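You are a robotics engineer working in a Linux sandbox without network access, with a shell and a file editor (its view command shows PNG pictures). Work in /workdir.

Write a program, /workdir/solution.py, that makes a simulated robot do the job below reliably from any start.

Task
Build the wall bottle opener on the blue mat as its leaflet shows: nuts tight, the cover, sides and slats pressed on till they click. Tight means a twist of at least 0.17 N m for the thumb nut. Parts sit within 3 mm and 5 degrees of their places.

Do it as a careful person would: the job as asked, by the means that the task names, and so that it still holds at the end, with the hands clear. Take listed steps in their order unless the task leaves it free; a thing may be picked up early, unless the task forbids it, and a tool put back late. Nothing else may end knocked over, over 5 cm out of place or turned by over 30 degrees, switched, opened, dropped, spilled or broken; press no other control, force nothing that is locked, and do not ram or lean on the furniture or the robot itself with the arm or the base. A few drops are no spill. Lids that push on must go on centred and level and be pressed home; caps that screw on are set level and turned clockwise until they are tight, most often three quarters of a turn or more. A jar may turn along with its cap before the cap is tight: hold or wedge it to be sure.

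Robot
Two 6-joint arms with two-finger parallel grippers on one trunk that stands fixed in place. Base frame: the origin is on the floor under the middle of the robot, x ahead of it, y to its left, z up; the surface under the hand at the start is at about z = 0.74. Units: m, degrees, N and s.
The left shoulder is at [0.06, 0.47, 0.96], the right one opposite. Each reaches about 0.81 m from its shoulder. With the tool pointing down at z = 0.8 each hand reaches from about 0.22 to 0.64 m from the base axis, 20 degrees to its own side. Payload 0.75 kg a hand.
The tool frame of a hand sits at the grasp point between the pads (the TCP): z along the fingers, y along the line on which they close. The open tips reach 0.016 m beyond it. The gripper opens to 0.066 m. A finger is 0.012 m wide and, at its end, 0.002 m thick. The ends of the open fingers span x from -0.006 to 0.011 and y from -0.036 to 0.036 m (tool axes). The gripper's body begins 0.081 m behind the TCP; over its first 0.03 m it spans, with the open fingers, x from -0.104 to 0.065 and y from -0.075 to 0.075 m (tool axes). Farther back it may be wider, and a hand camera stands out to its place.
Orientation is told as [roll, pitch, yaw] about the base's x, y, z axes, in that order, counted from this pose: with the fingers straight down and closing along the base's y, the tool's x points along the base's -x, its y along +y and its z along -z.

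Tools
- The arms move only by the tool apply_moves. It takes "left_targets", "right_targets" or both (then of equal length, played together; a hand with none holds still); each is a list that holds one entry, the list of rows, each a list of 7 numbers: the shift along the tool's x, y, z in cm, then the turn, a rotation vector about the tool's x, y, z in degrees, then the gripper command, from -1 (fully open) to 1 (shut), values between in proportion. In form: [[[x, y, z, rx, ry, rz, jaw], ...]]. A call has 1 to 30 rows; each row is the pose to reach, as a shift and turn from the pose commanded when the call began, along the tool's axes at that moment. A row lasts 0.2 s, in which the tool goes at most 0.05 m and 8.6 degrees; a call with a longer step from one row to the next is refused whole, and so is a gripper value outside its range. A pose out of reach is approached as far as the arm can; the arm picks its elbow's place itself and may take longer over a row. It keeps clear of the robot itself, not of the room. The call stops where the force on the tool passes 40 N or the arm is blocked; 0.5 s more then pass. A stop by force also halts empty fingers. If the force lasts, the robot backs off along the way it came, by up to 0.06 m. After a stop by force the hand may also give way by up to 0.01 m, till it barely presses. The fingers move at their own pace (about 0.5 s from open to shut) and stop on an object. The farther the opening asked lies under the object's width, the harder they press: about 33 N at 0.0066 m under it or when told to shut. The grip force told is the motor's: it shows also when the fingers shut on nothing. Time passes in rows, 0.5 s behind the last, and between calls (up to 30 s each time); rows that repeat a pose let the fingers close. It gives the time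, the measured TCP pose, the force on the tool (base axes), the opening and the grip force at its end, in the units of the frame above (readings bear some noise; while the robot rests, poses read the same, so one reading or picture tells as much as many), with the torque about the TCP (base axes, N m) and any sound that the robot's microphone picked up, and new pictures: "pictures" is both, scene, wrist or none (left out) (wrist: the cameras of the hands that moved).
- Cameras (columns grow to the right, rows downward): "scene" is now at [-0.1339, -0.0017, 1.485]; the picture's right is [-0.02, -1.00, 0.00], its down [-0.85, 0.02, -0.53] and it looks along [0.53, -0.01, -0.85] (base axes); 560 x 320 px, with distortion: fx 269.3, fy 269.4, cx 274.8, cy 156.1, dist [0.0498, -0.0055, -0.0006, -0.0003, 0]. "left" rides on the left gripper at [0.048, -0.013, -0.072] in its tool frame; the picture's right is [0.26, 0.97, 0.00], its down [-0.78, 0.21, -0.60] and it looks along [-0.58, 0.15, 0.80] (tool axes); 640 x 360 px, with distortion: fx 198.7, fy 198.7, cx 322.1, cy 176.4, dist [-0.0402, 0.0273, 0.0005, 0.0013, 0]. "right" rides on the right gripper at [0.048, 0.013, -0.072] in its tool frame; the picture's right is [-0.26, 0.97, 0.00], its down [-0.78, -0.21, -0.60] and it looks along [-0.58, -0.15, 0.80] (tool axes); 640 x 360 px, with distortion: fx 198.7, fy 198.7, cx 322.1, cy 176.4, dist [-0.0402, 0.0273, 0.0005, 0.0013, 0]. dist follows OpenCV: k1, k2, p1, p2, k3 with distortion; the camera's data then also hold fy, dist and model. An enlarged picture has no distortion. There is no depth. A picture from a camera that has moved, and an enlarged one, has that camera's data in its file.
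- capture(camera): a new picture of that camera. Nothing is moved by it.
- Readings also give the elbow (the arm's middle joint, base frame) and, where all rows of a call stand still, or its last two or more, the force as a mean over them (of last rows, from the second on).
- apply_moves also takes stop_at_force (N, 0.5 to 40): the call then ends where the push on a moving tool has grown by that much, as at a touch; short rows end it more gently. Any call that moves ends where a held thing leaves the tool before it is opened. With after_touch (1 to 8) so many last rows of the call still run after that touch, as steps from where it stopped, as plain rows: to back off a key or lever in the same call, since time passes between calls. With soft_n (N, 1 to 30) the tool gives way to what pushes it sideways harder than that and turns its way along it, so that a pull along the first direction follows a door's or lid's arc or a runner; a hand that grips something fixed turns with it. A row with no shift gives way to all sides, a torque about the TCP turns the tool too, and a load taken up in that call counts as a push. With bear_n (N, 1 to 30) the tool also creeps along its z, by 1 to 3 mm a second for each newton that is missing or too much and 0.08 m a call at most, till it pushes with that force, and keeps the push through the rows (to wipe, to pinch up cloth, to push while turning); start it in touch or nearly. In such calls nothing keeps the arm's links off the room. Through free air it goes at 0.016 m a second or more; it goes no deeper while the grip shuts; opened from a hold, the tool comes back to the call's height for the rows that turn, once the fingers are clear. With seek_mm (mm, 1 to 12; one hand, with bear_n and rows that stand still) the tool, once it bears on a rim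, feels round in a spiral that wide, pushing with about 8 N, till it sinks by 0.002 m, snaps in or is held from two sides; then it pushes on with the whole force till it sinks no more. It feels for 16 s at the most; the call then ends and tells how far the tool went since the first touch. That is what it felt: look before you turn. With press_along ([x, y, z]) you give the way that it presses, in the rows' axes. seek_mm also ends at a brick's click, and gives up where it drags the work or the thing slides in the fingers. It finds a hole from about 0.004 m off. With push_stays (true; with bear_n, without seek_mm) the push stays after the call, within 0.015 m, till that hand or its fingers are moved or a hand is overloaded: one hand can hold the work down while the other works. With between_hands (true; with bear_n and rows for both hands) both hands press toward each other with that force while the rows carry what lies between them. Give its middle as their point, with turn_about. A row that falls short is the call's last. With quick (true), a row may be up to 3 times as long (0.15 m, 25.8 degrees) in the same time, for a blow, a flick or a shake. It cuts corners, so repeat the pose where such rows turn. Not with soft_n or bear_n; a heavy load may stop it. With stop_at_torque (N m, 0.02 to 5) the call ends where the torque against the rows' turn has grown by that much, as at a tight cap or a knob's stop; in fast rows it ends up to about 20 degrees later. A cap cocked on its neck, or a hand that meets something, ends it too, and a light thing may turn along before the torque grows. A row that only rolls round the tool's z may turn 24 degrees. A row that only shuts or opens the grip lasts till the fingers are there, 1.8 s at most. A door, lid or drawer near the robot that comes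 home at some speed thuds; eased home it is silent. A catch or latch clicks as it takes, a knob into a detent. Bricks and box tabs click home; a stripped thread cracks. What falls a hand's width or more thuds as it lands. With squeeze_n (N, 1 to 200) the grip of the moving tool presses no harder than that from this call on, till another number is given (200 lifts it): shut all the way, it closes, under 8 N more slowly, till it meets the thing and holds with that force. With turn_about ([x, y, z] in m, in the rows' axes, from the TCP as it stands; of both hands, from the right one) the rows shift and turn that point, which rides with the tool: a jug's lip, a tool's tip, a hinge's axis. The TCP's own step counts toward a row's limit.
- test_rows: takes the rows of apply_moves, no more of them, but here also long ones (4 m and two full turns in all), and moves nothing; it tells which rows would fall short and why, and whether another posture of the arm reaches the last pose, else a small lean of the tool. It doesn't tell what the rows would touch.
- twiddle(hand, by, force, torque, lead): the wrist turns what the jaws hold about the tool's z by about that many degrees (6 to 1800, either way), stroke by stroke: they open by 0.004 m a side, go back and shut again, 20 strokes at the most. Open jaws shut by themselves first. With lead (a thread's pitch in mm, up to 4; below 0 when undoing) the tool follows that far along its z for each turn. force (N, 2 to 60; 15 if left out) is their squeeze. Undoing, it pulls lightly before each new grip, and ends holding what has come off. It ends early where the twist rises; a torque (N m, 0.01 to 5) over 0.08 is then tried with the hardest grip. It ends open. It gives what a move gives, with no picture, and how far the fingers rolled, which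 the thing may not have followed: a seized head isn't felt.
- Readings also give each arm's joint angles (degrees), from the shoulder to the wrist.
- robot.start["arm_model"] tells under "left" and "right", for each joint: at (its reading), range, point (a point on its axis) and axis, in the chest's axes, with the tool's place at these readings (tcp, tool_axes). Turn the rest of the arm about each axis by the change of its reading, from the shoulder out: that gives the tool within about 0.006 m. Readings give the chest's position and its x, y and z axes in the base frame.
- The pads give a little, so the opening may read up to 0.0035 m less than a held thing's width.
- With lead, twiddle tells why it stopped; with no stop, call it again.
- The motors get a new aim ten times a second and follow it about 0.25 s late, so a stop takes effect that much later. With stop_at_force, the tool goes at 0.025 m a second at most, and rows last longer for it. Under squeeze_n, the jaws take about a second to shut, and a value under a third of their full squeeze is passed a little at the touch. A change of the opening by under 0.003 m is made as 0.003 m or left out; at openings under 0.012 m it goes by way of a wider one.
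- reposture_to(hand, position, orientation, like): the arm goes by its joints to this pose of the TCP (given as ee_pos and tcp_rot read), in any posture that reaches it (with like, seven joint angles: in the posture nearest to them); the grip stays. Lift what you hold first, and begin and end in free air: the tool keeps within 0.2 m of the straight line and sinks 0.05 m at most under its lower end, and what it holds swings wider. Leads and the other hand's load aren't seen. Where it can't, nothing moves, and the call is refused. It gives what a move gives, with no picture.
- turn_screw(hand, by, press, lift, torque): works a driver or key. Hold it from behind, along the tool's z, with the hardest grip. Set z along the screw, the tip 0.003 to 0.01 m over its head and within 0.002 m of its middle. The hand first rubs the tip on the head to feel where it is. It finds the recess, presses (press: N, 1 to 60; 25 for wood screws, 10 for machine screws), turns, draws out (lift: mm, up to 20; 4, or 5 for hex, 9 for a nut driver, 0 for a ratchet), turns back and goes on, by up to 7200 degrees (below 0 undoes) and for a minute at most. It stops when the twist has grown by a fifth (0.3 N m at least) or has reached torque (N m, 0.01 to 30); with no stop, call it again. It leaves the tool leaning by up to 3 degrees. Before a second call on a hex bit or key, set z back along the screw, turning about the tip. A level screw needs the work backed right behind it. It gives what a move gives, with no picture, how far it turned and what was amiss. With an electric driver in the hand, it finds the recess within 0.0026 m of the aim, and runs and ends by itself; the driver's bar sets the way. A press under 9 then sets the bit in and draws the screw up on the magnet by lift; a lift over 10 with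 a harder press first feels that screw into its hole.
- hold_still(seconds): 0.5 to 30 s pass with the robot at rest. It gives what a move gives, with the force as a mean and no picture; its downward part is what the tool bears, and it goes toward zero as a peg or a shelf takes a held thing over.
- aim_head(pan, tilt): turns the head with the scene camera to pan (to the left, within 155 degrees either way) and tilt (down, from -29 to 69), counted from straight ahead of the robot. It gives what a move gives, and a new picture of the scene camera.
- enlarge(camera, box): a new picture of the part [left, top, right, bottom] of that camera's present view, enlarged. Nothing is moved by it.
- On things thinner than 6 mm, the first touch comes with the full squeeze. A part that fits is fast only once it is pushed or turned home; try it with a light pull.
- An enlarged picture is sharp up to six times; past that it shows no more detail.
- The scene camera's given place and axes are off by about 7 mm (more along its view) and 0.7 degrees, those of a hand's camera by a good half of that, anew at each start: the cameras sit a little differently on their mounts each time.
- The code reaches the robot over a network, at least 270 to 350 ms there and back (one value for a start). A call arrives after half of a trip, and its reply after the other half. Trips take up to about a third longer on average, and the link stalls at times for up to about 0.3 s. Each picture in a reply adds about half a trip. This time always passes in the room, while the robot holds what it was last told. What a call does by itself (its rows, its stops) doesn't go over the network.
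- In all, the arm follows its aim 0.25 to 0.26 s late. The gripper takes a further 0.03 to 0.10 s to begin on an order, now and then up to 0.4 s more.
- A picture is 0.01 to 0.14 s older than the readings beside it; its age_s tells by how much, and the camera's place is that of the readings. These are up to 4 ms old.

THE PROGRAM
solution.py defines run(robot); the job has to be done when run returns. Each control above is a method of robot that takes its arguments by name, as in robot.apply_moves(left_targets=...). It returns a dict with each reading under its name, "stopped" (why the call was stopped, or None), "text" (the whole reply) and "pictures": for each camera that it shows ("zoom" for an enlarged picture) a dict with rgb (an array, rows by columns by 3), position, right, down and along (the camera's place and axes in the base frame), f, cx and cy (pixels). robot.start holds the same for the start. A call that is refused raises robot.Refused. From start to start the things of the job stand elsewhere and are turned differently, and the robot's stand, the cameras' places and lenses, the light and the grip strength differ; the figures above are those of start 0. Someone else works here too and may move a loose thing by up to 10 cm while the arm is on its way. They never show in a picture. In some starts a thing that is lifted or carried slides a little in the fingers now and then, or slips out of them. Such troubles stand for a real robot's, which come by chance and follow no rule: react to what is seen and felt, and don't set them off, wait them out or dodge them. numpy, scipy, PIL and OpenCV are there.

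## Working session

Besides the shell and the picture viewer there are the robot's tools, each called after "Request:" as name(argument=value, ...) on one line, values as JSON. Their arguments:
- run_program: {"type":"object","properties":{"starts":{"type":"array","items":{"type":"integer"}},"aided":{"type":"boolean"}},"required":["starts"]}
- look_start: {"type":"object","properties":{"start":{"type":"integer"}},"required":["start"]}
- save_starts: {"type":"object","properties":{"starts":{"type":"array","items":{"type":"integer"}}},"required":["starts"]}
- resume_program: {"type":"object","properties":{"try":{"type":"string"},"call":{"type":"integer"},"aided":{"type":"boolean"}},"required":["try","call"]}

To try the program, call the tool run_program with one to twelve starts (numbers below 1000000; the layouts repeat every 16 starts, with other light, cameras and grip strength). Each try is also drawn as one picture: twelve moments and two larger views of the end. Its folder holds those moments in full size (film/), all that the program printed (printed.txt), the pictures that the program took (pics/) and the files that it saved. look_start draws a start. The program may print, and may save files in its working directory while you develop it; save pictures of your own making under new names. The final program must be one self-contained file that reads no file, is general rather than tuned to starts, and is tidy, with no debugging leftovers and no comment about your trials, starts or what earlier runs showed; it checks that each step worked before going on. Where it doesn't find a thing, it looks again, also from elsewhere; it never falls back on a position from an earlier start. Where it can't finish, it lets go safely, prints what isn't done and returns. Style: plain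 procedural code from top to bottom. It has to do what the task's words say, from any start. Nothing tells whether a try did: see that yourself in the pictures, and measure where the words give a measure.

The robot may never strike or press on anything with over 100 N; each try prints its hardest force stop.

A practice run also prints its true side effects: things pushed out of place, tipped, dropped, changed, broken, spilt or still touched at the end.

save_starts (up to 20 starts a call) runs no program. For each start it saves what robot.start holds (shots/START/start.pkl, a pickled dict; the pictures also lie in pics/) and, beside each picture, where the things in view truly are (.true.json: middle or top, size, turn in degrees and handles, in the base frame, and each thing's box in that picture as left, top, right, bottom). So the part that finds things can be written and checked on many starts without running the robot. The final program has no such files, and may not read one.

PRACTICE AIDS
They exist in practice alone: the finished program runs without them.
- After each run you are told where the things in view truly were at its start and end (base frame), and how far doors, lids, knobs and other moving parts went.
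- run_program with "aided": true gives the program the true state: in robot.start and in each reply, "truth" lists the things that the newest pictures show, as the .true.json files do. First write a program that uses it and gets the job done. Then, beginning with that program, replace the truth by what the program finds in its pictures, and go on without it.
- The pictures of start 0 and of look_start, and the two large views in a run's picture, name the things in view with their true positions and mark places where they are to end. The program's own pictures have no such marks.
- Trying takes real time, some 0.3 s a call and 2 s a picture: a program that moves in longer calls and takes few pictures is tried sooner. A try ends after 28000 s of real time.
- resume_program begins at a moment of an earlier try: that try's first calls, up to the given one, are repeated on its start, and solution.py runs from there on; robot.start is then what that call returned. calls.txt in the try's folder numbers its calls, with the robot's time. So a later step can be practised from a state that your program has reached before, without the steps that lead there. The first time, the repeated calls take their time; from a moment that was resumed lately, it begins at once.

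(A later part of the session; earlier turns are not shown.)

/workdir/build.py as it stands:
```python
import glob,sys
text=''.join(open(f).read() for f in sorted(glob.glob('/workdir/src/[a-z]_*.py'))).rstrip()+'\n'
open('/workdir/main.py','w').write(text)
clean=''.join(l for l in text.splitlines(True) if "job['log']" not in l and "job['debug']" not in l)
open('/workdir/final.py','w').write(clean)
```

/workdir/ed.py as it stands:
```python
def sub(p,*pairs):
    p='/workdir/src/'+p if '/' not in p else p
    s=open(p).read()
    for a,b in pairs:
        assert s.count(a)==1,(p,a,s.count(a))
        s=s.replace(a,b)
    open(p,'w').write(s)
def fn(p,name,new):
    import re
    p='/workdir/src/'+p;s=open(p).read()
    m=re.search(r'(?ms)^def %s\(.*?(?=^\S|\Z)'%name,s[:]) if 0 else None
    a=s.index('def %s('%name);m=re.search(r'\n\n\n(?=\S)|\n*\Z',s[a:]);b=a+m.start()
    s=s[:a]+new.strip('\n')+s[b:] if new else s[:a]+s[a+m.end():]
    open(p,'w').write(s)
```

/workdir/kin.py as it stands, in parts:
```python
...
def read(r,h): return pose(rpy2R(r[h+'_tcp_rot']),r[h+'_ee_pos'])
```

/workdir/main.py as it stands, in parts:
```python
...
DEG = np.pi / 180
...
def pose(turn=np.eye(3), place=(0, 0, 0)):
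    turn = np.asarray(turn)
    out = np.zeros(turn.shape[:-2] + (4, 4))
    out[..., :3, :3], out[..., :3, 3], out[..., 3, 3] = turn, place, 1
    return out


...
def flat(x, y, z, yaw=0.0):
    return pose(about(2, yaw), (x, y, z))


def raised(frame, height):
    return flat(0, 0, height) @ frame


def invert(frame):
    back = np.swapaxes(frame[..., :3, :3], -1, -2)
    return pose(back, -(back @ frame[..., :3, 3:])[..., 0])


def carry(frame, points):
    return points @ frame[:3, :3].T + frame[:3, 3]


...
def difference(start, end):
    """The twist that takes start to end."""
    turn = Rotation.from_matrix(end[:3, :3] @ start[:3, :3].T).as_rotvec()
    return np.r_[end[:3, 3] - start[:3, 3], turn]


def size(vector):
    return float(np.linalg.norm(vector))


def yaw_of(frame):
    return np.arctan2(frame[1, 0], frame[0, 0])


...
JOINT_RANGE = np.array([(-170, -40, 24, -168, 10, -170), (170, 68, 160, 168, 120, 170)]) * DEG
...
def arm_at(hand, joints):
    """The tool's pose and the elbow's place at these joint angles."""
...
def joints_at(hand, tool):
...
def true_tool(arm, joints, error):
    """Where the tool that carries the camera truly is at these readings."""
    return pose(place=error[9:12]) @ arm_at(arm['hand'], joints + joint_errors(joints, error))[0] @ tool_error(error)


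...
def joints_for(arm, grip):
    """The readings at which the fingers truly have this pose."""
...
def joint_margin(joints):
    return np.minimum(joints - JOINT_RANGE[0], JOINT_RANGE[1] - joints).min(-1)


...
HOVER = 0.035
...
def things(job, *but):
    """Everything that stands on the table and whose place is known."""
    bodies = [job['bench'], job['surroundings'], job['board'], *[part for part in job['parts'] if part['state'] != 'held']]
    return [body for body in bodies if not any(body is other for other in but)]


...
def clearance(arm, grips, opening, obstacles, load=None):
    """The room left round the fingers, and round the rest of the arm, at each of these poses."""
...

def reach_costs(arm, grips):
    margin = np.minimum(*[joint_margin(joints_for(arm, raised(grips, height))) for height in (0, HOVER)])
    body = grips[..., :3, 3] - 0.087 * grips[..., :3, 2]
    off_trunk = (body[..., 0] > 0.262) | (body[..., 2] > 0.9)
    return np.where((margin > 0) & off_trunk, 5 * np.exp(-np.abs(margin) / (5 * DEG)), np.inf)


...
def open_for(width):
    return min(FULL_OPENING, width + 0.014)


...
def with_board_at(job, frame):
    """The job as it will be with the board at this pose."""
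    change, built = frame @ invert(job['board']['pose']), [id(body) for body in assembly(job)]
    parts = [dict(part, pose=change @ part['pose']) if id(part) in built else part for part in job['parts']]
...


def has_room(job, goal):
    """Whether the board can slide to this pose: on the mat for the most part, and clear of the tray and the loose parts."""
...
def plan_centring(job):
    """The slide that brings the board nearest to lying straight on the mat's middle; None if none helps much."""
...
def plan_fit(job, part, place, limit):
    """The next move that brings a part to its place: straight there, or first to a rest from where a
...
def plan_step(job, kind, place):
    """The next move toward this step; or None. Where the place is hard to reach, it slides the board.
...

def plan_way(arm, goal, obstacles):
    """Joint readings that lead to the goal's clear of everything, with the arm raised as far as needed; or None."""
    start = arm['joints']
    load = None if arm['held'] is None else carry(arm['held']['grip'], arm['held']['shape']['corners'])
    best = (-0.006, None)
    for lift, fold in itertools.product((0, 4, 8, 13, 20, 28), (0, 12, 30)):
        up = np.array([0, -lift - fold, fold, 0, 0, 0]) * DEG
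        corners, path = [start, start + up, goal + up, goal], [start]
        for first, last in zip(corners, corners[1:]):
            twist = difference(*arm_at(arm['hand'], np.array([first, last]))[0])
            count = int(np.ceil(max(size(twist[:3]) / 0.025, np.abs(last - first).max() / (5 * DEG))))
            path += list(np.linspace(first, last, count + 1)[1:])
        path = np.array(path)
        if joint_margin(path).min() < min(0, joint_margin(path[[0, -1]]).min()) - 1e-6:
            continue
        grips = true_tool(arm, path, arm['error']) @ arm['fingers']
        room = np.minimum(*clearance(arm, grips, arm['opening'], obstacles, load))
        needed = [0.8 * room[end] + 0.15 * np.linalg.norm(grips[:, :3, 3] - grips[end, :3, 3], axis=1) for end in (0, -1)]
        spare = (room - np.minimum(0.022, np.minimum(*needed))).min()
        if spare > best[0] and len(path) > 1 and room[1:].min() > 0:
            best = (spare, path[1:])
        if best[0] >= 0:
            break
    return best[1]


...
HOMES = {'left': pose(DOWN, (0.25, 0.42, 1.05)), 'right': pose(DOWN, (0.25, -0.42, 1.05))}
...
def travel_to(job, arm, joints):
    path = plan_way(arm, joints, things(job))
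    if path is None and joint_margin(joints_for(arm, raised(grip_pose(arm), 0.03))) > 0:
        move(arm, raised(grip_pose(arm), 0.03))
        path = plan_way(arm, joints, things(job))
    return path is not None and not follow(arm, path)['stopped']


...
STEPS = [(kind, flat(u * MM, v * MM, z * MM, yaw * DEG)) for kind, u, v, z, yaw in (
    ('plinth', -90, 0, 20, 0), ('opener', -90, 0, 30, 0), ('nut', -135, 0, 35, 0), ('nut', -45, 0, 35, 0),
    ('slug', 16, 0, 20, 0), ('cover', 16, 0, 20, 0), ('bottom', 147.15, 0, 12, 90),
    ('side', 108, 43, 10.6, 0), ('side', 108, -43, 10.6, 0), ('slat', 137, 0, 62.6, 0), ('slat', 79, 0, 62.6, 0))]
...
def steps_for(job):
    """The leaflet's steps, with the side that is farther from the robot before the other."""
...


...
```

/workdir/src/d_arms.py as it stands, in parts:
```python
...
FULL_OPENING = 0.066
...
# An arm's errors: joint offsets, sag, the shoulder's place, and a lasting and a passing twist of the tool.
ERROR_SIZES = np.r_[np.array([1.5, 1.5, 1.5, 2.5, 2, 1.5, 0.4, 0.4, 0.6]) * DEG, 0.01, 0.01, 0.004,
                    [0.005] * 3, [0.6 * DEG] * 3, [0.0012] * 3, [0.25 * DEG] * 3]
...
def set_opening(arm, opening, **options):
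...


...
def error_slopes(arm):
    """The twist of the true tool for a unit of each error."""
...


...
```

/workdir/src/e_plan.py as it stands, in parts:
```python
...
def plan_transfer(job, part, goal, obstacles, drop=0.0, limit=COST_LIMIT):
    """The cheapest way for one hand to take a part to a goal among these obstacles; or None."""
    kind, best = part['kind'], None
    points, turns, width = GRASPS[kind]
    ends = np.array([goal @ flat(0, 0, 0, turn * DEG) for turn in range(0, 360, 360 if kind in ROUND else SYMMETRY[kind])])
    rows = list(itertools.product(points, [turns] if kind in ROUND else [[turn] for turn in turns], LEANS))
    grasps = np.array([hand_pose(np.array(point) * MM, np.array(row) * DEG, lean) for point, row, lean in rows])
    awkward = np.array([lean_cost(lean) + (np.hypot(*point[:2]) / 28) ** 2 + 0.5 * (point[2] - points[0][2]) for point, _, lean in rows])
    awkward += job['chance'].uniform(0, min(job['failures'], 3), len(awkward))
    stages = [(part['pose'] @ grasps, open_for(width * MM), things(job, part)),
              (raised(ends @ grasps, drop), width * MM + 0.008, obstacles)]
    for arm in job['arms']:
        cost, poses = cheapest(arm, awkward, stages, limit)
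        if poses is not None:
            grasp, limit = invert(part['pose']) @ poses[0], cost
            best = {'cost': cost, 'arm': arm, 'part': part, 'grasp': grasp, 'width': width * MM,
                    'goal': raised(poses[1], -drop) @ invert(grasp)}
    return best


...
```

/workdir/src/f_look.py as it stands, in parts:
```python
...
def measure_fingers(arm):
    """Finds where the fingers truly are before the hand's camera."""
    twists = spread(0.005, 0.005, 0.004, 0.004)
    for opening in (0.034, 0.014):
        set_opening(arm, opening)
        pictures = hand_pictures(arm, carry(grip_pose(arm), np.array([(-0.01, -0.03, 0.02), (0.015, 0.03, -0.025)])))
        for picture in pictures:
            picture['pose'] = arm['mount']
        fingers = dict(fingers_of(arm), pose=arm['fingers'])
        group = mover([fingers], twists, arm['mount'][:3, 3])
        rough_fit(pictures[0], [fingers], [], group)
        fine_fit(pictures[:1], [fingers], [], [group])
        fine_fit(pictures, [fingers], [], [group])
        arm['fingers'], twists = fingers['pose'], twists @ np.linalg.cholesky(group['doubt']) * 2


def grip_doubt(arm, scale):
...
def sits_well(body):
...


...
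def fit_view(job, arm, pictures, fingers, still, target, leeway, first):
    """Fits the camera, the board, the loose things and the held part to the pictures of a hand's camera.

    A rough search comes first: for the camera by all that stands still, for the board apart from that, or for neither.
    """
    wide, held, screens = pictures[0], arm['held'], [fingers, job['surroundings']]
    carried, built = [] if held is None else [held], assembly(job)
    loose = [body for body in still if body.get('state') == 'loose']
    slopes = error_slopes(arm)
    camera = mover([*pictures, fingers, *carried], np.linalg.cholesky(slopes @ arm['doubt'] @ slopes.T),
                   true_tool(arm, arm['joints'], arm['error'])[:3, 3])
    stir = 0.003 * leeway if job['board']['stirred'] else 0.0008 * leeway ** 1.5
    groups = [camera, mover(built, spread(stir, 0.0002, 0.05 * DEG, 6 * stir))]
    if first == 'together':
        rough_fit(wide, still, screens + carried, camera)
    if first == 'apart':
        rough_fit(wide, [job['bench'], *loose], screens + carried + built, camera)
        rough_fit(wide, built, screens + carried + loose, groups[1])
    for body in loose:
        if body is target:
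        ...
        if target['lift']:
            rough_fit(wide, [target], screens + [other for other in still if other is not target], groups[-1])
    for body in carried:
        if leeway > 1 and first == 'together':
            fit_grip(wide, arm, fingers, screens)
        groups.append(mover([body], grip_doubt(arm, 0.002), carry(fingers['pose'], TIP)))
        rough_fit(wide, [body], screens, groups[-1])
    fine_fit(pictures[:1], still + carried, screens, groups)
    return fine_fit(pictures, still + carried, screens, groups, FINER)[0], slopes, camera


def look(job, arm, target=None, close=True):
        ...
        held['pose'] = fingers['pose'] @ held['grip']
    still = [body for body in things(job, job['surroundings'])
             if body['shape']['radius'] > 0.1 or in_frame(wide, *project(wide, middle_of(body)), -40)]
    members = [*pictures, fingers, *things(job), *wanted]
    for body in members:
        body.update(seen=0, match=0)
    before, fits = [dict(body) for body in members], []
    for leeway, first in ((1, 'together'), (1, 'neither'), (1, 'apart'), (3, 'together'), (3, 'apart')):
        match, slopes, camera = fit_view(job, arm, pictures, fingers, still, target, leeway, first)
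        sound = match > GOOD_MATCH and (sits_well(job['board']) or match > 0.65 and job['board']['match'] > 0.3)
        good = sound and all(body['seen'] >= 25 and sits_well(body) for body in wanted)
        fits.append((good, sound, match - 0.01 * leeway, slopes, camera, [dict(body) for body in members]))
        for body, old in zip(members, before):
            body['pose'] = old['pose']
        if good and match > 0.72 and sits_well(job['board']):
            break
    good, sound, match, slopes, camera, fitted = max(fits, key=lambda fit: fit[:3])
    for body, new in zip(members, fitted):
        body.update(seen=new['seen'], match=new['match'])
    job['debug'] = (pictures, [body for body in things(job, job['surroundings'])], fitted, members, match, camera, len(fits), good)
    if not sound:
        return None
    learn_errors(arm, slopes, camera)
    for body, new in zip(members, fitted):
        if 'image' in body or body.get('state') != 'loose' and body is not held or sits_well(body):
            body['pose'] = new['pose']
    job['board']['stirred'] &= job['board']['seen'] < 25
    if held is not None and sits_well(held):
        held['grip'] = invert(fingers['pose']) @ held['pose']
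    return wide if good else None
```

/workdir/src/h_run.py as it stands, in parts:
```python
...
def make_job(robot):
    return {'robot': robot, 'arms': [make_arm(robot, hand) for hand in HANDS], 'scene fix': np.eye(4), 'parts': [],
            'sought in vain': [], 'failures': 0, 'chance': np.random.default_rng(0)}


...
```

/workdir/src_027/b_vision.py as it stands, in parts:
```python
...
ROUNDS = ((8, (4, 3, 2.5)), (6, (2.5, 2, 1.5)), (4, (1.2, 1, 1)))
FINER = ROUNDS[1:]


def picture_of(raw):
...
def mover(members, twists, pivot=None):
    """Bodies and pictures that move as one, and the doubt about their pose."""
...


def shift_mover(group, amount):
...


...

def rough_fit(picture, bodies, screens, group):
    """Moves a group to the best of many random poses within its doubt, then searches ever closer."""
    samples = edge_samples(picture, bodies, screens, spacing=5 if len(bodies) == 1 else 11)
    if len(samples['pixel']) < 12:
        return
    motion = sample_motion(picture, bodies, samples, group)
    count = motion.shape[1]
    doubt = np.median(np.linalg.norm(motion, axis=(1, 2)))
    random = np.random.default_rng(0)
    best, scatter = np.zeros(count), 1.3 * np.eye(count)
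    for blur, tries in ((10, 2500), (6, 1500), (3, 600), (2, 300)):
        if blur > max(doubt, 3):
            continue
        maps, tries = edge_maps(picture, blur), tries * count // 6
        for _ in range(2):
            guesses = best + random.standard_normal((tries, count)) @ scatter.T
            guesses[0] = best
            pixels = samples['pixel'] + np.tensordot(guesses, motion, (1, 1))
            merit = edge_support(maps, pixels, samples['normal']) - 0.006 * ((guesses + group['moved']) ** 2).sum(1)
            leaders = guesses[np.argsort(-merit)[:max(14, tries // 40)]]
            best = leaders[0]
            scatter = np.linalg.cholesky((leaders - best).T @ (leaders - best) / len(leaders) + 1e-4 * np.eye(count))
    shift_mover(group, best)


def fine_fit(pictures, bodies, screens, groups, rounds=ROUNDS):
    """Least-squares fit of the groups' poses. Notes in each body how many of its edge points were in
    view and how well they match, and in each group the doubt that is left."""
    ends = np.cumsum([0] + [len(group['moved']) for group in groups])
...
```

View /workdir/runs/029_start26/film.png

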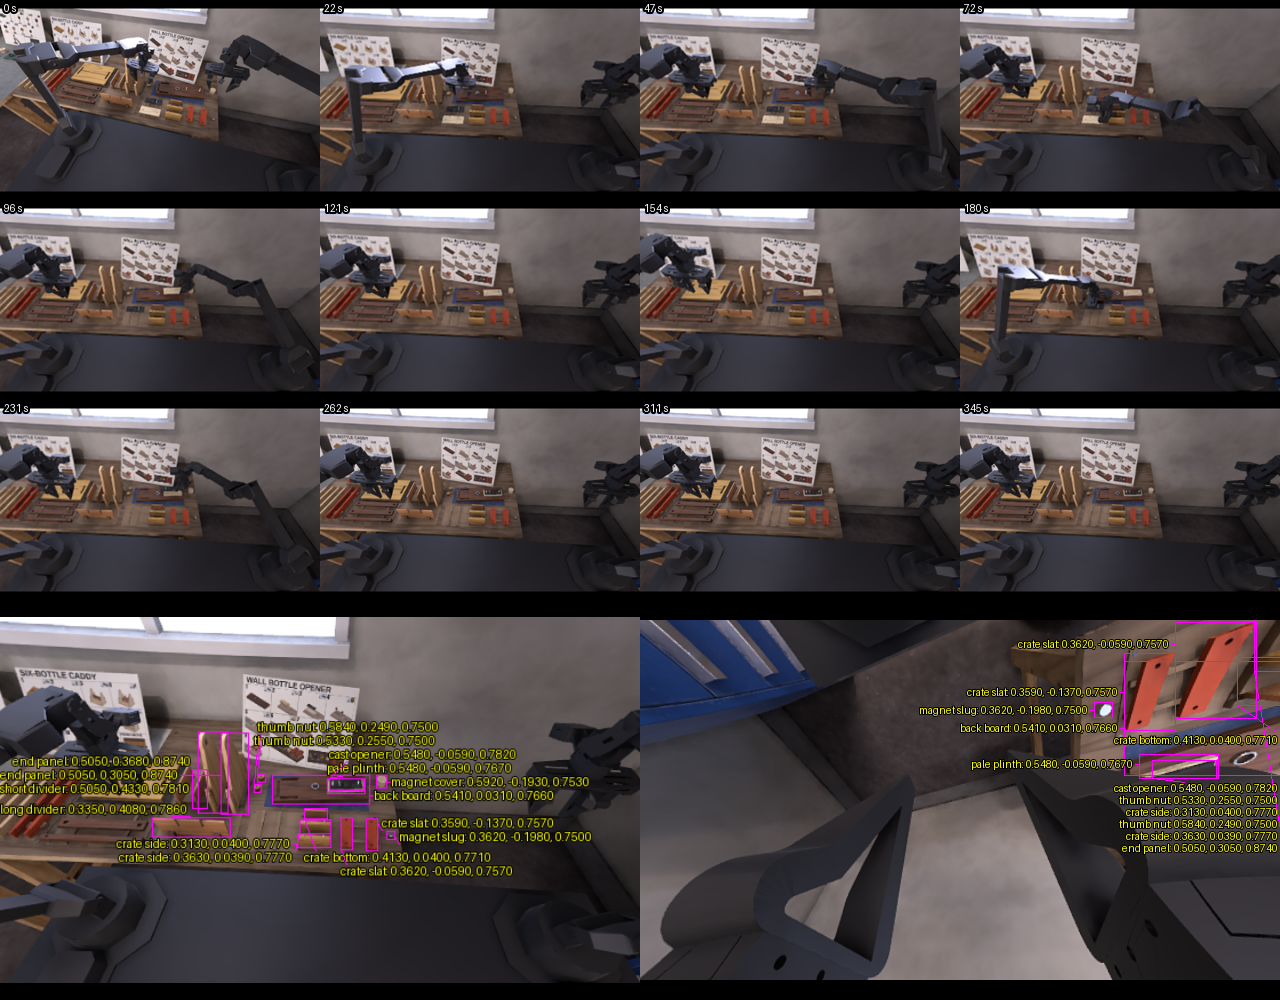

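```bash
cd /workdir; cat > /tmp/e1.py <<'EOF'
from ed import *
fn('e_plan.py','plan_way','''
def stretch(arm, first, last):
    """Closely spaced joint readings from first to last, without the first."""
    twist = difference(*arm_at(arm['hand'], np.array([first, last]))[0])
    count = int(np.ceil(max(size(twist[:3]) / 0.025, np.abs(last - first).max() / (5 * DEG))))
    return np.linspace(first, last, count + 1)[1:]


def plan_way(job, arm, goal):
    """Joint readings that lead to the goal's clear of everything, round one corner near each end; or None."""
    ends = np.array([arm['joints'], goal])
    load = None if arm['held'] is None else carry(arm['held']['grip'], arm['held']['shape']['corners'])

    def room_at(path):
        grips = true_tool(arm, path, arm['error']) @ arm['fingers']
        room = np.minimum(*clearance(arm, grips, arm['opening'], things(job), load))
        return np.where(off_trunk(grips), room, -1), grips[:, :3, 3]
    end_rooms, end_places = room_at(ends)

    def lack(first, last):
        """By how much the way misses the room that is asked, which grows with the distance from both ends."""
        path = stretch(arm, first, last)
        if not len(path):
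            return 0
        rooms, places = room_at(path)
        asked = (0.8 * end_rooms + 0.15 * np.linalg.norm(places[:, None] - end_places, axis=2)).min(1)
        return max(0, (np.minimum(asked, 0.022) - rooms).max()) if rooms.min() > min(0, end_rooms.min() - 0.001) else 1
    lifts = np.array([(0, -lift - fold, fold, 0, 0, 0) for fold in (0, 12, 30) for lift in (0, 4, 8, 13, 20, 28)])
    swerves = np.random.default_rng(0).normal((0, -20, 8, 0, 0, 0), (12, 12, 18, 20, 20, 25), (40, 6))
    best, least = None, 0.008
    for shifts, count in ((lifts[:1], 1), (lifts, 40), (swerves, 80)):
        corners = []
        for end in ends:
            low, high = np.minimum(JOINT_RANGE[0] + 2 * DEG, end), np.maximum(JOINT_RANGE[1] - 2 * DEG, end)
            corners.append([(lack(corner, end), corner) for corner in np.clip(end + shifts * DEG, low, high)])
        pairs = [(max(a[0], b[0]), size(a[1] - ends[0]) + size(b[1] - ends[1]), a[1], b[1]) for a, b in itertools.product(*corners)]
        for worst, _, first, last in sorted(pairs, key=lambda pair: pair[0] * 300 + pair[1])[:count]:
            worst = worst if worst >= least else max(worst, lack(first, last))
            if worst < least:
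                least = worst
                best = np.vstack([stretch(arm, *part) for part in ((ends[0], first), (first, last), (last, goal))] + [goal])
            if least == 0:
                return best
    return best
''')
sub('e_plan.py',('''def reach_costs(arm, grips):
    margin = np.minimum(*[joint_margin(joints_for(arm, raised(grips, height))) for height in (0, HOVER)])
    body = grips[..., :3, 3] - 0.087 * grips[..., :3, 2]
    off_trunk = (body[..., 0] > 0.262) | (body[..., 2] > 0.9)
    return np.where((margin > 0) & off_trunk,''','''def off_trunk(grips):
    body = grips[..., :3, 3] - 0.087 * grips[..., :3, 2]
    return (body[..., 0] > 0.262) | (body[..., 2] > 0.9)


def reach_costs(arm, grips):
    margin = np.minimum(*[joint_margin(joints_for(arm, raised(grips, height))) for height in (0, HOVER)])
    return np.where((margin > 0) & off_trunk(grips),'''))
sub('g_skills.py',('''    path = plan_way(arm, joints, things(job))
    if''','''    path = plan_way(job, arm, joints)
    if'''),('''        path = plan_way(arm, joints, things(job))
''','''        path = plan_way(job, arm, joints)
'''))
EOF
python3 - <<'EOF'
import sys;sys.path.insert(0,'/workdir');exec(open('/tmp/e1.py').read())
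EOF
python3 build.py; cat > t_way.py <<'EOF'
from exp import *
import main
class R: start=pickle.load(open('shots/0/start.pkl','rb'))
def show(job,arm,q):
    t=time.time();p=plan_way(job,arm,q)
    if p is None:print('NONE',time.time()-t);return
    g=true_tool(arm,p,arm['error'])@arm['fingers'];r=np.minimum(*clearance(arm,g,arm['opening'],things(job)))
    print(len(p),'%.1fs'%(time.time()-t),np.round(r*1e3).astype(int),'zmax',g[:,2,3].max().round(3));arm['joints']=q
for f,n in(('runs/029_start26/s2_127.pkl',2),('runs/029_start20/s2_113.pkl',2)):
    job=load(R,f)
    pl=plan_step(job,*STEPS[n]);arm=pl['arm'];body=pl['part']
    arm['opening']=open_for(pl['width'])
    show(job,arm,joints_for(arm,raised(body['pose']@pl['grasp'],HOVER)))
    body.update(state='held',grip=invert(pl['grasp']));arm['held']=body;arm['opening']=0
    show(job,arm,joints_for(arm,raised(pl['goal']@pl['grasp'],HOVER)))
    arm['held']=None
    show(job,arm,joints_at(arm['hand'],HOMES[arm['hand']]))
EOF
PYTHONPATH=.:$PYTHONPATH OMP_NUM_THREADS=1 python3 t_way.py; cat rep2.py
```

```text
32 1.2s [30 30 30 30 30 30 30 30 30 30 30 30 30 30 30 30 30 30 30 30 30 30 30 30 30 30 30 30 30 24 16 16] zmax 1.069
26 0.3s [17 19 30 30 30 30 30 30 30 30 30 30 30 30 30 30 30 30 30 30 30 30 30 30 30 30] zmax 0.846
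28 0.0s [30 30 30 30 30 30 30 30 30 30 30 30 30 30 30 30 30 30 30 30 30 30 30 30 30 30 30 30] zmax 1.052
30 0.3s [30 30 30 30 30 30 30 30 30 27 27 26 26 25 24 21 19 16 14 13 12 12 12 12  9  7  5  4  3  3] zmax 0.866
61 1.2s [13 22 30 30 30 30 30 30 30 30 30 30 30 30 30 30 30 30 30 30 30 30 30 30 30 30 30 30 30 30 30 30 30 30 30 30 30 30 30 30 30 30 30 30 30 30 30 30 30 30 30 30 30 30 30 30 30 30 30 28 28] zmax 1.037
27 0.0s [30 30 30 30 30 30 30 30 30 30 30 30 30 30 30 30 30 30 30 30 30 30 30 30 30 30 30] zmax 1.051
from rep import *
import types
U=np.r_[[1e3]*3,[57.3]*3]
def replay(run,upto=6,show=None):
    F=files(run);start=pickle.load(open('shots/0/start.pkl','rb'))
    B=truth(run);job=make_job(R0);p=scenes(run)[0];assert find_bench(job,p);job['board'].update(stirred=False);find_missing(job,p);job['log']=print
    H=[f for f in F[3:]];i=next(k for k,f in enumerate(H) if cam(f) in HANDS);H=H[i:]
    class Rb:
        def capture(s,camera):f=H.pop(0);assert cam(f)==camera;return {'pictures':{camera:raw(f)}}
        def enlarge(s,camera,box):f=H.pop(0);assert cam(f)=='zoom';return {'pictures':{'zoom':raw(f)}}
    main.set_opening=lambda arm,o:arm.update(gap=o);out=[];ims=[]
    for n in range(upto):
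        arm=job['arms'][HANDS.index(cam(H[0]))];arm['robot']=Rb()
        if cam(H[1])=='zoom':
            if not np.array_equal(arm['fingers'],np.eye(4)):break
            arm['joints']=joints_at(arm['hand'],picture_of(raw(H[0]))['pose']@invert(arm['mount']));measure_fingers(arm)
        arm['gap']=.014;r=look(job,arm);d=job['debug'];c=d[5]
        out.append('%s%s%d %.2f %.2f %.0f/%.1f'%('' if r is not None else '!',arm['hand'][0],d[6],d[4],job['board']['match'],*[size(x) for x in((c['twists']@c['moved'])*U).reshape(2,3)]))
        if show:ims.append(draw(d[0][0],things(job,job['surroundings']),[fingers_of(arm)]))
        if r is not None:find_missing(job,r,[fingers_of(arm)])
    if show:from mont import mont;mont(ims,'v/a.png',2)
    return job,out,B
if __name__=='__main__':
  for run in [r for r in RUNS if (len(sys.argv)<2 or r.split('start')[1] in sys.argv[1:]) and '19' not in r]:
    t=time.time();job,out,B=replay(run,show=len(sys.argv)==2)
    print(run[14:],' | '.join(out),missing(job),' '.join('%s %.0f/%.0f'%e for e in errs(job,B) if e[1]>2.5 or abs(e[2])>3),'%.0fs'%(time.time()-t),flush=True)
```

```bash
cd /workdir; cat > /tmp/e2.py <<'EOF'
from ed import *
sub('d_arms.py',("0.01, 0.01, 0.004,","0.018, 0.013, 0.004,"))
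sub('b_vision.py',("    random = np.random.default_rng(0)\n",""),("random.standard_normal","CHANCE.standard_normal"),("FINER = ROUNDS[1:]\n","FINER = ROUNDS[1:]\nCHANCE = np.random.default_rng(0)\n"))
sub('e_plan.py',("job['chance'].uniform","CHANCE.uniform"),("np.random.default_rng(0).normal","CHANCE.normal"))
sub('h_run.py',(", 'chance': np.random.default_rng(0)",""))
EOF
PYTHONPATH=.:$PYTHONPATH python3 /tmp/e2.py; python3 build.py; export PYTHONPATH=.:$PYTHONPATH OMP_NUM_THREADS=1; (python3 rep2.py 0 1 2 3 5 6 17 > /tmp/o1 2>&1 &  python3 rep2.py 18 20 21 23 25 26 27 > /tmp/o2 2>&1; wait); cat /tmp/o1 /tmp/o2
```

```text
0 l1 0.81 0.87 14/3.0 | l1 0.80 0.80 2/0.6 | l1 0.78 0.79 1/0.3 | r1 0.81 0.82 12/7.1 | r1 0.79 0.85 8/0.4 | r1 0.76 0.79 2/0.5 []  12s
1 l1 0.82 0.89 7/3.4 | l1 0.81 0.83 3/1.1 | l1 0.75 0.80 1/0.2 | r5 0.54 0.76 19/7.3 | r5 0.62 0.77 10/1.3 []  12s
2 l1 0.78 0.76 12/2.6 | l1 0.81 0.77 6/0.4 | l5 0.70 0.69 2/0.4 | r1 0.71 0.76 15/2.1 | r5 0.70 0.79 7/1.1 | r5 0.70 0.73 3/0.3 [] slat 3/0 12s
3 l1 0.81 0.83 5/1.8 | l1 0.79 0.81 3/0.6 | l1 0.75 0.77 1/0.1 | r1 0.73 0.75 13/5.0 | r1 0.77 0.87 5/0.3 | r1 0.74 0.74 3/0.5 []  11s
5 l1 0.81 0.80 10/2.4 | l1 0.78 0.83 1/0.2 | l1 0.74 0.77 1/0.2 | r5 0.61 0.77 15/3.2 [] slug 4/0 11s
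6 l1 0.79 0.80 5/2.0 | l1 0.76 0.82 7/0.1 | l1 0.72 0.76 2/0.2 | r1 0.77 0.79 2/1.8 | r1 0.75 0.84 4/1.0 | r1 0.74 0.79 1/0.4 [] slug 5/0 11s
17 l1 0.80 0.78 16/3.3 | l1 0.82 0.81 4/0.8 | l1 0.76 0.74 1/0.1 | r1 0.79 0.79 19/7.2 | r1 0.74 0.81 9/0.3 | r1 0.76 0.80 1/0.3 [] opener 7/-1 10s
18 l1 0.74 0.77 8/2.2 | l1 0.75 0.75 1/0.3 | l5 0.70 0.70 3/0.3 | r1 0.82 0.82 5/2.7 | r1 0.78 0.84 3/0.4 | r1 0.76 0.71 2/0.3 []  11s
20 l1 0.78 0.75 9/1.8 | l1 0.77 0.77 8/0.7 | l1 0.77 0.81 1/0.5 | r1 0.73 0.77 11/1.6 | r1 0.74 0.81 6/0.7 | r1 0.74 0.75 4/0.7 [] nut 3/0 11s
21 l1 0.74 0.61 9/3.1 | l1 0.80 0.81 7/0.9 | l1 0.72 0.71 6/0.6 | r1 0.82 0.86 8/3.4 | r1 0.78 0.83 6/0.5 | r1 0.79 0.86 5/0.7 [] cover 3/0 slug 4/0 10s
23 l1 0.77 0.80 19/5.8 | l1 0.78 0.75 4/0.7 | l1 0.71 0.70 2/0.3 | r1 0.80 0.76 24/4.0 | r1 0.77 0.84 8/0.5 | r1 0.78 0.80 3/0.5 []  10s
25 l1 0.72 0.66 8/6.6 | l3 0.79 0.82 11/1.9 | l5 0.60 0.50 8/1.8 | r1 0.81 0.85 4/3.8 | r1 0.75 0.86 5/1.0 | r1 0.80 0.83 1/0.2 []  11s
26 l1 0.80 0.83 10/4.2 | l1 0.82 0.90 1/0.2 | l1 0.80 0.81 1/0.2 | r1 0.76 0.80 12/3.3 | r5 0.70 0.72 4/0.4 | r1 0.73 0.73 3/0.4 [] slat 3/0 12s
27 l1 0.78 0.81 10/9.8 | l1 0.79 0.78 4/0.7 | l1 0.75 0.76 3/0.9 | r1 0.79 0.88 9/3.2 | r1 0.79 0.86 2/0.1 | r1 0.81 0.84 2/0.3 []  11s
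```

```bash
cd /workdir; export PYTHONPATH=.:$PYTHONPATH OMP_NUM_THREADS=1; python3 rep2.py 25; cp v/a.png v/b.png; python3 rep2.py 1
```

```text
25 l1 0.74 0.69 8/6.9 | l1 0.80 0.83 10/1.6 | l1 0.74 0.80 8/2.0 | r1 0.82 0.88 5/3.5 | r1 0.75 0.87 5/0.7 | r1 0.80 0.83 2/0.3 []  10s
1 l1 0.82 0.89 7/3.4 | l1 0.81 0.83 3/1.2 | l1 0.75 0.80 1/0.2 | r5 0.52 0.75 19/7.3 | r5 0.64 0.77 10/1.2 []  11s
```

View /workdir/v/b.png

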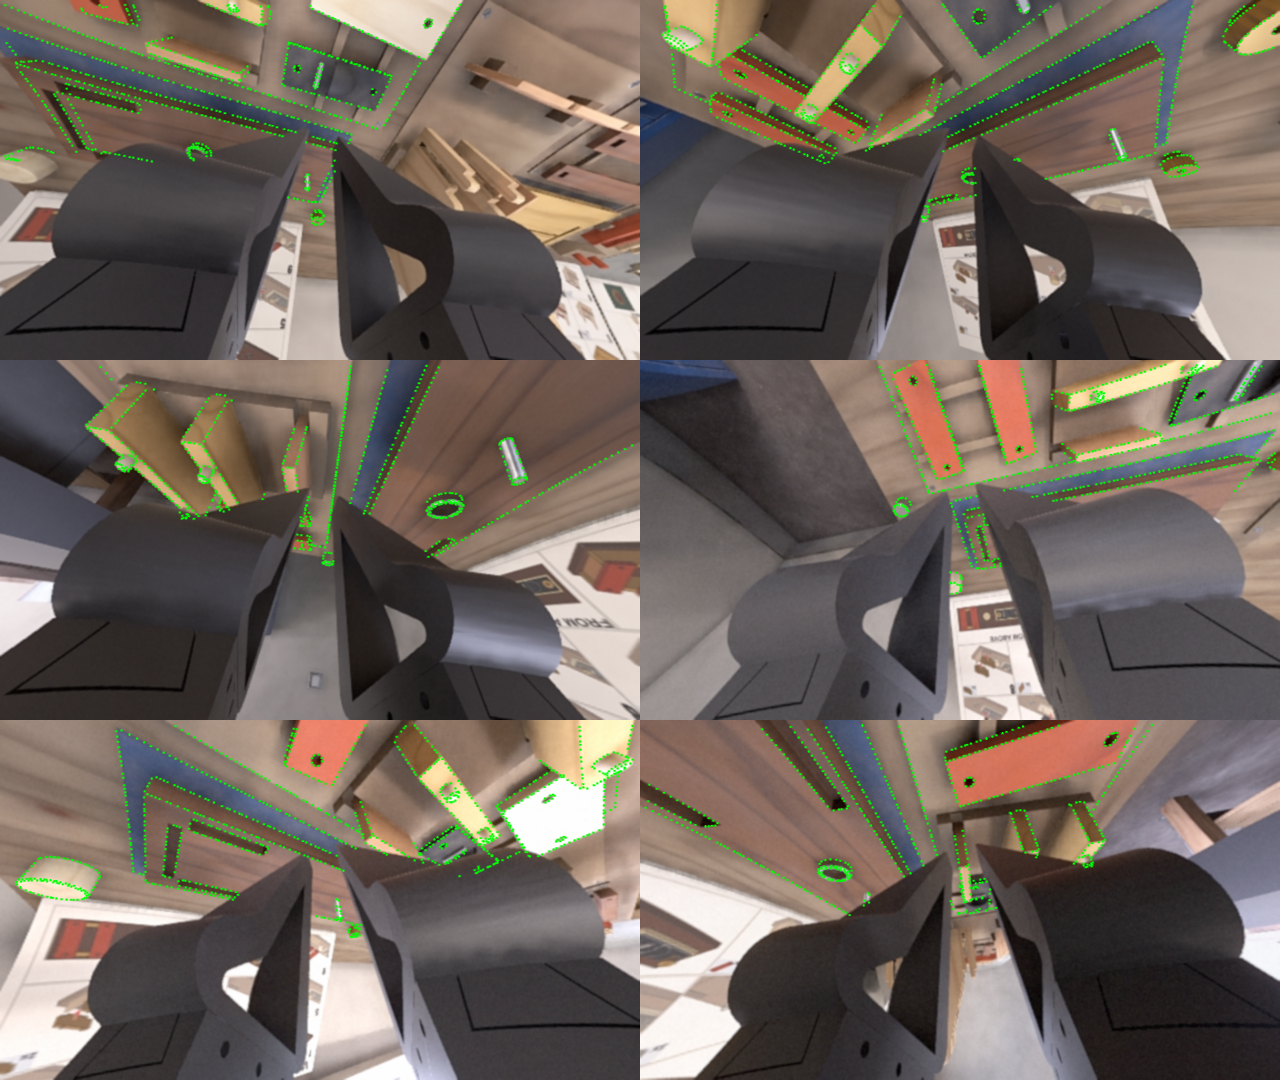

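View /workdir/v/a.png

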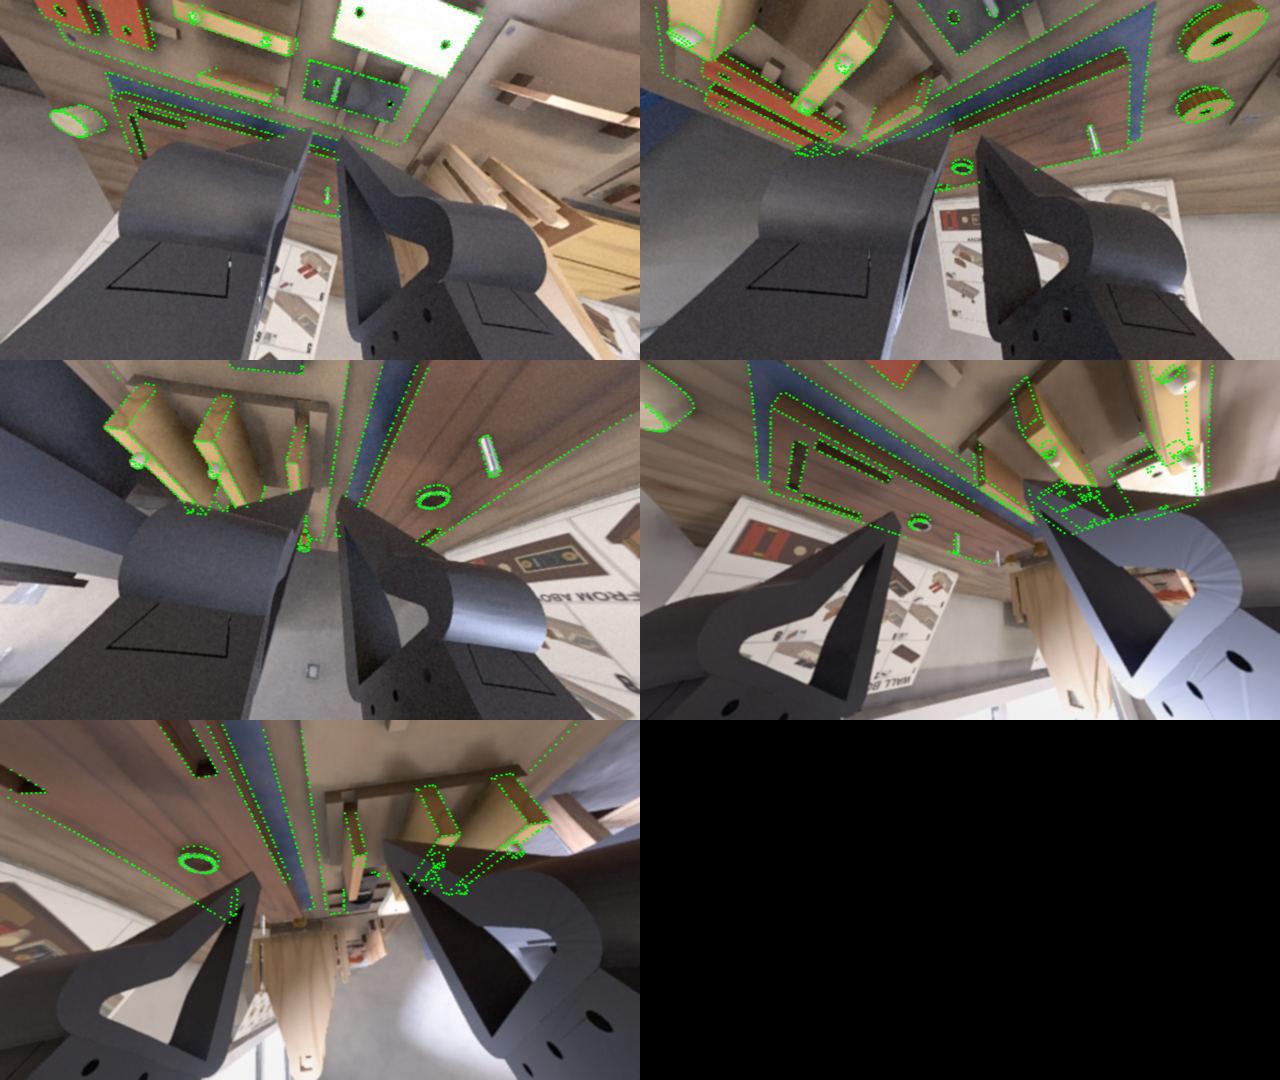

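```bash
cd /workdir; export PYTHONPATH=.:$PYTHONPATH OMP_NUM_THREADS=1; cat > /tmp/e3.py <<'EOF'
from ed import *
sub('b_vision.py',('''def rough_fit(picture, bodies, screens, group):
    """Moves a group to the best of many random poses within its doubt, then searches ever closer."""''','''def rough_fit(picture, bodies, screens, group, again=True):
    """Moves a group to the best of many random poses within its doubt, then searches ever closer.

    After a long move it searches again from there.
    """'''),('''    shift_mover(group, best)


def fine''','''    shift_mover(group, best)
    if again and np.median(np.linalg.norm(motion @ best, axis=1)) > 12:
        rough_fit(picture, bodies, screens, group, False)


def fine'''))
sub('f_look.py',('''    slopes = error_slopes(arm)
    camera = mover([*pictures, fingers, *carried], np.linalg.cholesky(slopes @ arm['doubt'] @ slopes.T),
                   true_tool(arm, arm['joints'], arm['error'])[:3, 3])
''','''    camera = tool_mover(arm, [*pictures, fingers, *carried], 0.2 * (leeway - 1))
'''),("FINER)[0], slopes, camera","FINER)[0], camera"),("match, slopes, camera = fit_view","match, camera = fit_view"),("match - 0.01 * leeway, slopes, camera,","match - 0.01 * leeway, camera,"),
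("good, sound, match, slopes, camera, fitted","good, sound, match, camera, fitted"),("learn_errors(arm, slopes, camera)","learn_errors(arm, camera)"),
("        if good and match > 0.72 and sits_well(job['board']):","        if good and sits_well(job['board']) and match > (0.72 if size((camera['twists'] @ camera['moved'])[3:]) < 1.5 * DEG else 0.82):"))
fn('d_arms.py','error_slopes','''
def tool_mover(arm, members, extra):
    """What rides on the tool, with the doubt that the arm's errors leave, and an extra share of their first doubt."""
    tool = true_tool(arm, arm['joints'], arm['error'])
    slopes = np.column_stack([difference(tool, true_tool(arm, arm['joints'], arm['error'] + 1e-5 * unit)) for unit in np.eye(24)]) / 1e-5
    prior = arm['doubt'] + np.diag((extra * ERROR_SIZES) ** 2)
    return dict(mover(members, np.linalg.cholesky(slopes @ prior @ slopes.T), tool[:3, 3]), slopes=slopes, prior=prior)
''')
fn('d_arms.py','learn_errors','''
def learn_errors(arm, group):
    """Takes over what a fit has shown about the tool's pose."""
    gain = group['prior'] @ group['slopes'].T @ np.linalg.inv(group['twists']).T
    arm['error'] = arm['error'] + gain @ group['moved']
    arm['doubt'] = group['prior'] - gain @ (np.eye(6) - group['doubt']) @ gain.T
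''')
sub('f_look.py',("""twists @ np.linalg.cholesky(group['doubt']) * 2
""","""twists @ np.linalg.cholesky(group['doubt']) * 2
    set_opening(arm, FULL_OPENING)
"""))
EOF
python3 /tmp/e3.py; python3 build.py; (python3 rep2.py 17 18 20 21 > /tmp/o1 2>&1 &  python3 rep2.py 23 25 26 27 > /tmp/o2 2>&1; wait); cat /tmp/o1 /tmp/o2; ls runs/029_start23/*.pkl | grep '/s'; cat > t_x.py <<'EOF'
from exp import *
class R: start=pickle.load(open('shots/0/start.pkl','rb'))
import glob
job=load(R,glob.glob('runs/029_start23/s7_*.pkl')[0])
M=job['bench']['pose'];print(M[:3,3]*1e3,yaw_of(M)/DEG)
def P(f):d=invert(M)@f;return np.r_[d[:2,3]*1e3,yaw_of(d)/DEG]
print(P(job['board']['pose']),P(job['board']['start']),[(p['kind'],P(p['pose'])) for p in job['parts'] if p['state']=='loose'])
print([a['error'][9:12]*1e3 for a in job['arms']])
pl=plan_centring(job);print(pl and P(pl['goal']))
k,place=steps_for(job)[7]
for dx in(0,-.01,-.02,-.03,-.04,-.05):
  for yaw in(-100,-90,-80):
    j=with_board_at(job,M@flat(dx,0,.002,yaw*DEG));part=[p for p in j['parts'] if p['kind']=='side'][0]
    pl=plan_fit(j,part,place,14);print(dx,yaw,has_room(job,j['board']['pose']),pl and (pl['move'],round(pl['cost'],1)))
EOF
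python3 t_x.py
```

```text
Traceback (most recent call last):
  File "/workdir/rep2.py", line 25, in <module>
    t=time.time();job,out,B=replay(run,show=len(sys.argv)==2)
                            ~~~~~~^^^^^^^^^^^^^^^^^^^^^^^^^^^
  File "/workdir/rep2.py", line 6, in replay
    B=truth(run);job=make_job(R0);p=scenes(run)[0];assert find_bench(job,p);job['board'].update(stirred=False);find_missing(job,p);job['log']=print
                                                          ~~~~~~~~~~^^^^^^^
  File "/workdir/main.py", line 687, in find_bench
    board = search(job, picture, 'board', [], least=0.3)
  File "/workdir/main.py", line 671, in search
    rough_fit(picture, [body], screens, mover([body], spread(0.005 if kind == 'board' else 0.0015, 0, 0, 2 * DEG)))
    ~~~~~~~~~^^^^^^^^^^^^^^^^^^^^^^^^^^^^^^^^^^^^^^^^^^^^^^^^^^^^^^^^^^^^^^^^^^^^^^^^^^^^^^^^^^^^^^^^^^^^^^^^^^^^^^
  File "/workdir/main.py", line 417, in rough_fit
    if again and np.median(np.linalg.norm(motion @ best, axis=1)) > 12:
                                          ~~~~~~~^~~~~~
ValueError: matmul: Input operand 1 has a mismatch in its core dimension 0, with gufunc signature (n?,k),(k,m?)->(n?,m?) (size 3 is different from 2)
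Traceback (most recent call last):
  File "/workdir/rep2.py", line 25, in <module>
    t=time.time();job,out,B=replay(run,show=len(sys.argv)==2)
                            ~~~~~~^^^^^^^^^^^^^^^^^^^^^^^^^^^
  File "/workdir/rep2.py", line 6, in replay
    B=truth(run);job=make_job(R0);p=scenes(run)[0];assert find_bench(job,p);job['board'].update(stirred=False);find_missing(job,p);job['log']=print
                                                          ~~~~~~~~~~^^^^^^^
  File "/workdir/main.py", line 687, in find_bench
    board = search(job, picture, 'board', [], least=0.3)
  File "/workdir/main.py", line 671, in search
    rough_fit(picture, [body], screens, mover([body], spread(0.005 if kind == 'board' else 0.0015, 0, 0, 2 * DEG)))
    ~~~~~~~~~^^^^^^^^^^^^^^^^^^^^^^^^^^^^^^^^^^^^^^^^^^^^^^^^^^^^^^^^^^^^^^^^^^^^^^^^^^^^^^^^^^^^^^^^^^^^^^^^^^^^^^
  File "/workdir/main.py", line 417, in rough_fit
    if again and np.median(np.linalg.norm(motion @ best, axis=1)) > 12:
                                          ~~~~~~~^~~~~~
ValueError: matmul: Input operand 1 has a mismatch in its core dimension 0, with gufunc signature (n?,k),(k,m?)->(n?,m?) (size 3 is different from 2)
runs/029_start23/s0_34.pkl
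runs/029_start23/s1_835.pkl
runs/029_start23/s2_859.pkl
runs/029_start23/s3_1022.pkl
runs/029_start23/s4_1215.pkl
runs/029_start23/s5_1265.pkl
runs/029_start23/s6_1316.pkl
runs/029_start23/s7_1350.pkl
[620.6  95.8 740. ] 0.6092779405453254
[  27.     2.8 -101.2] [  0.6   0.1 -90. ] [('side', array([-223.3,    1. ,   89.8])), ('side', array([-172.9,    1.2,   90. ])), ('slat', array([-172.7,  -91.4,   90.9])), ('slat', array([-175. , -179.1,   88.9]))]
[array([28.5,  2.7,  4.2]), array([39.9, -1.9,  3.9])]
None
0 -100 True None
0 -90 True None
0 -80 True None
-0.01 -100 False None
-0.01 -90 True None
-0.01 -80 False None
-0.02 -100 False ('fit', np.float64(6.6))
-0.02 -90 True None
-0.02 -80 False None
-0.03 -100 False ('fit', np.float64(4.5))
-0.03 -90 True None
-0.03 -80 False None
-0.04 -100 False ('fit', np.float64(3.1))
-0.04 -90 False None
-0.04 -80 False None
-0.05 -100 False ('fit', np.float64(2.3))
-0.05 -90 False None
-0.05 -80 False ('fit', np.float64(7.9))
```

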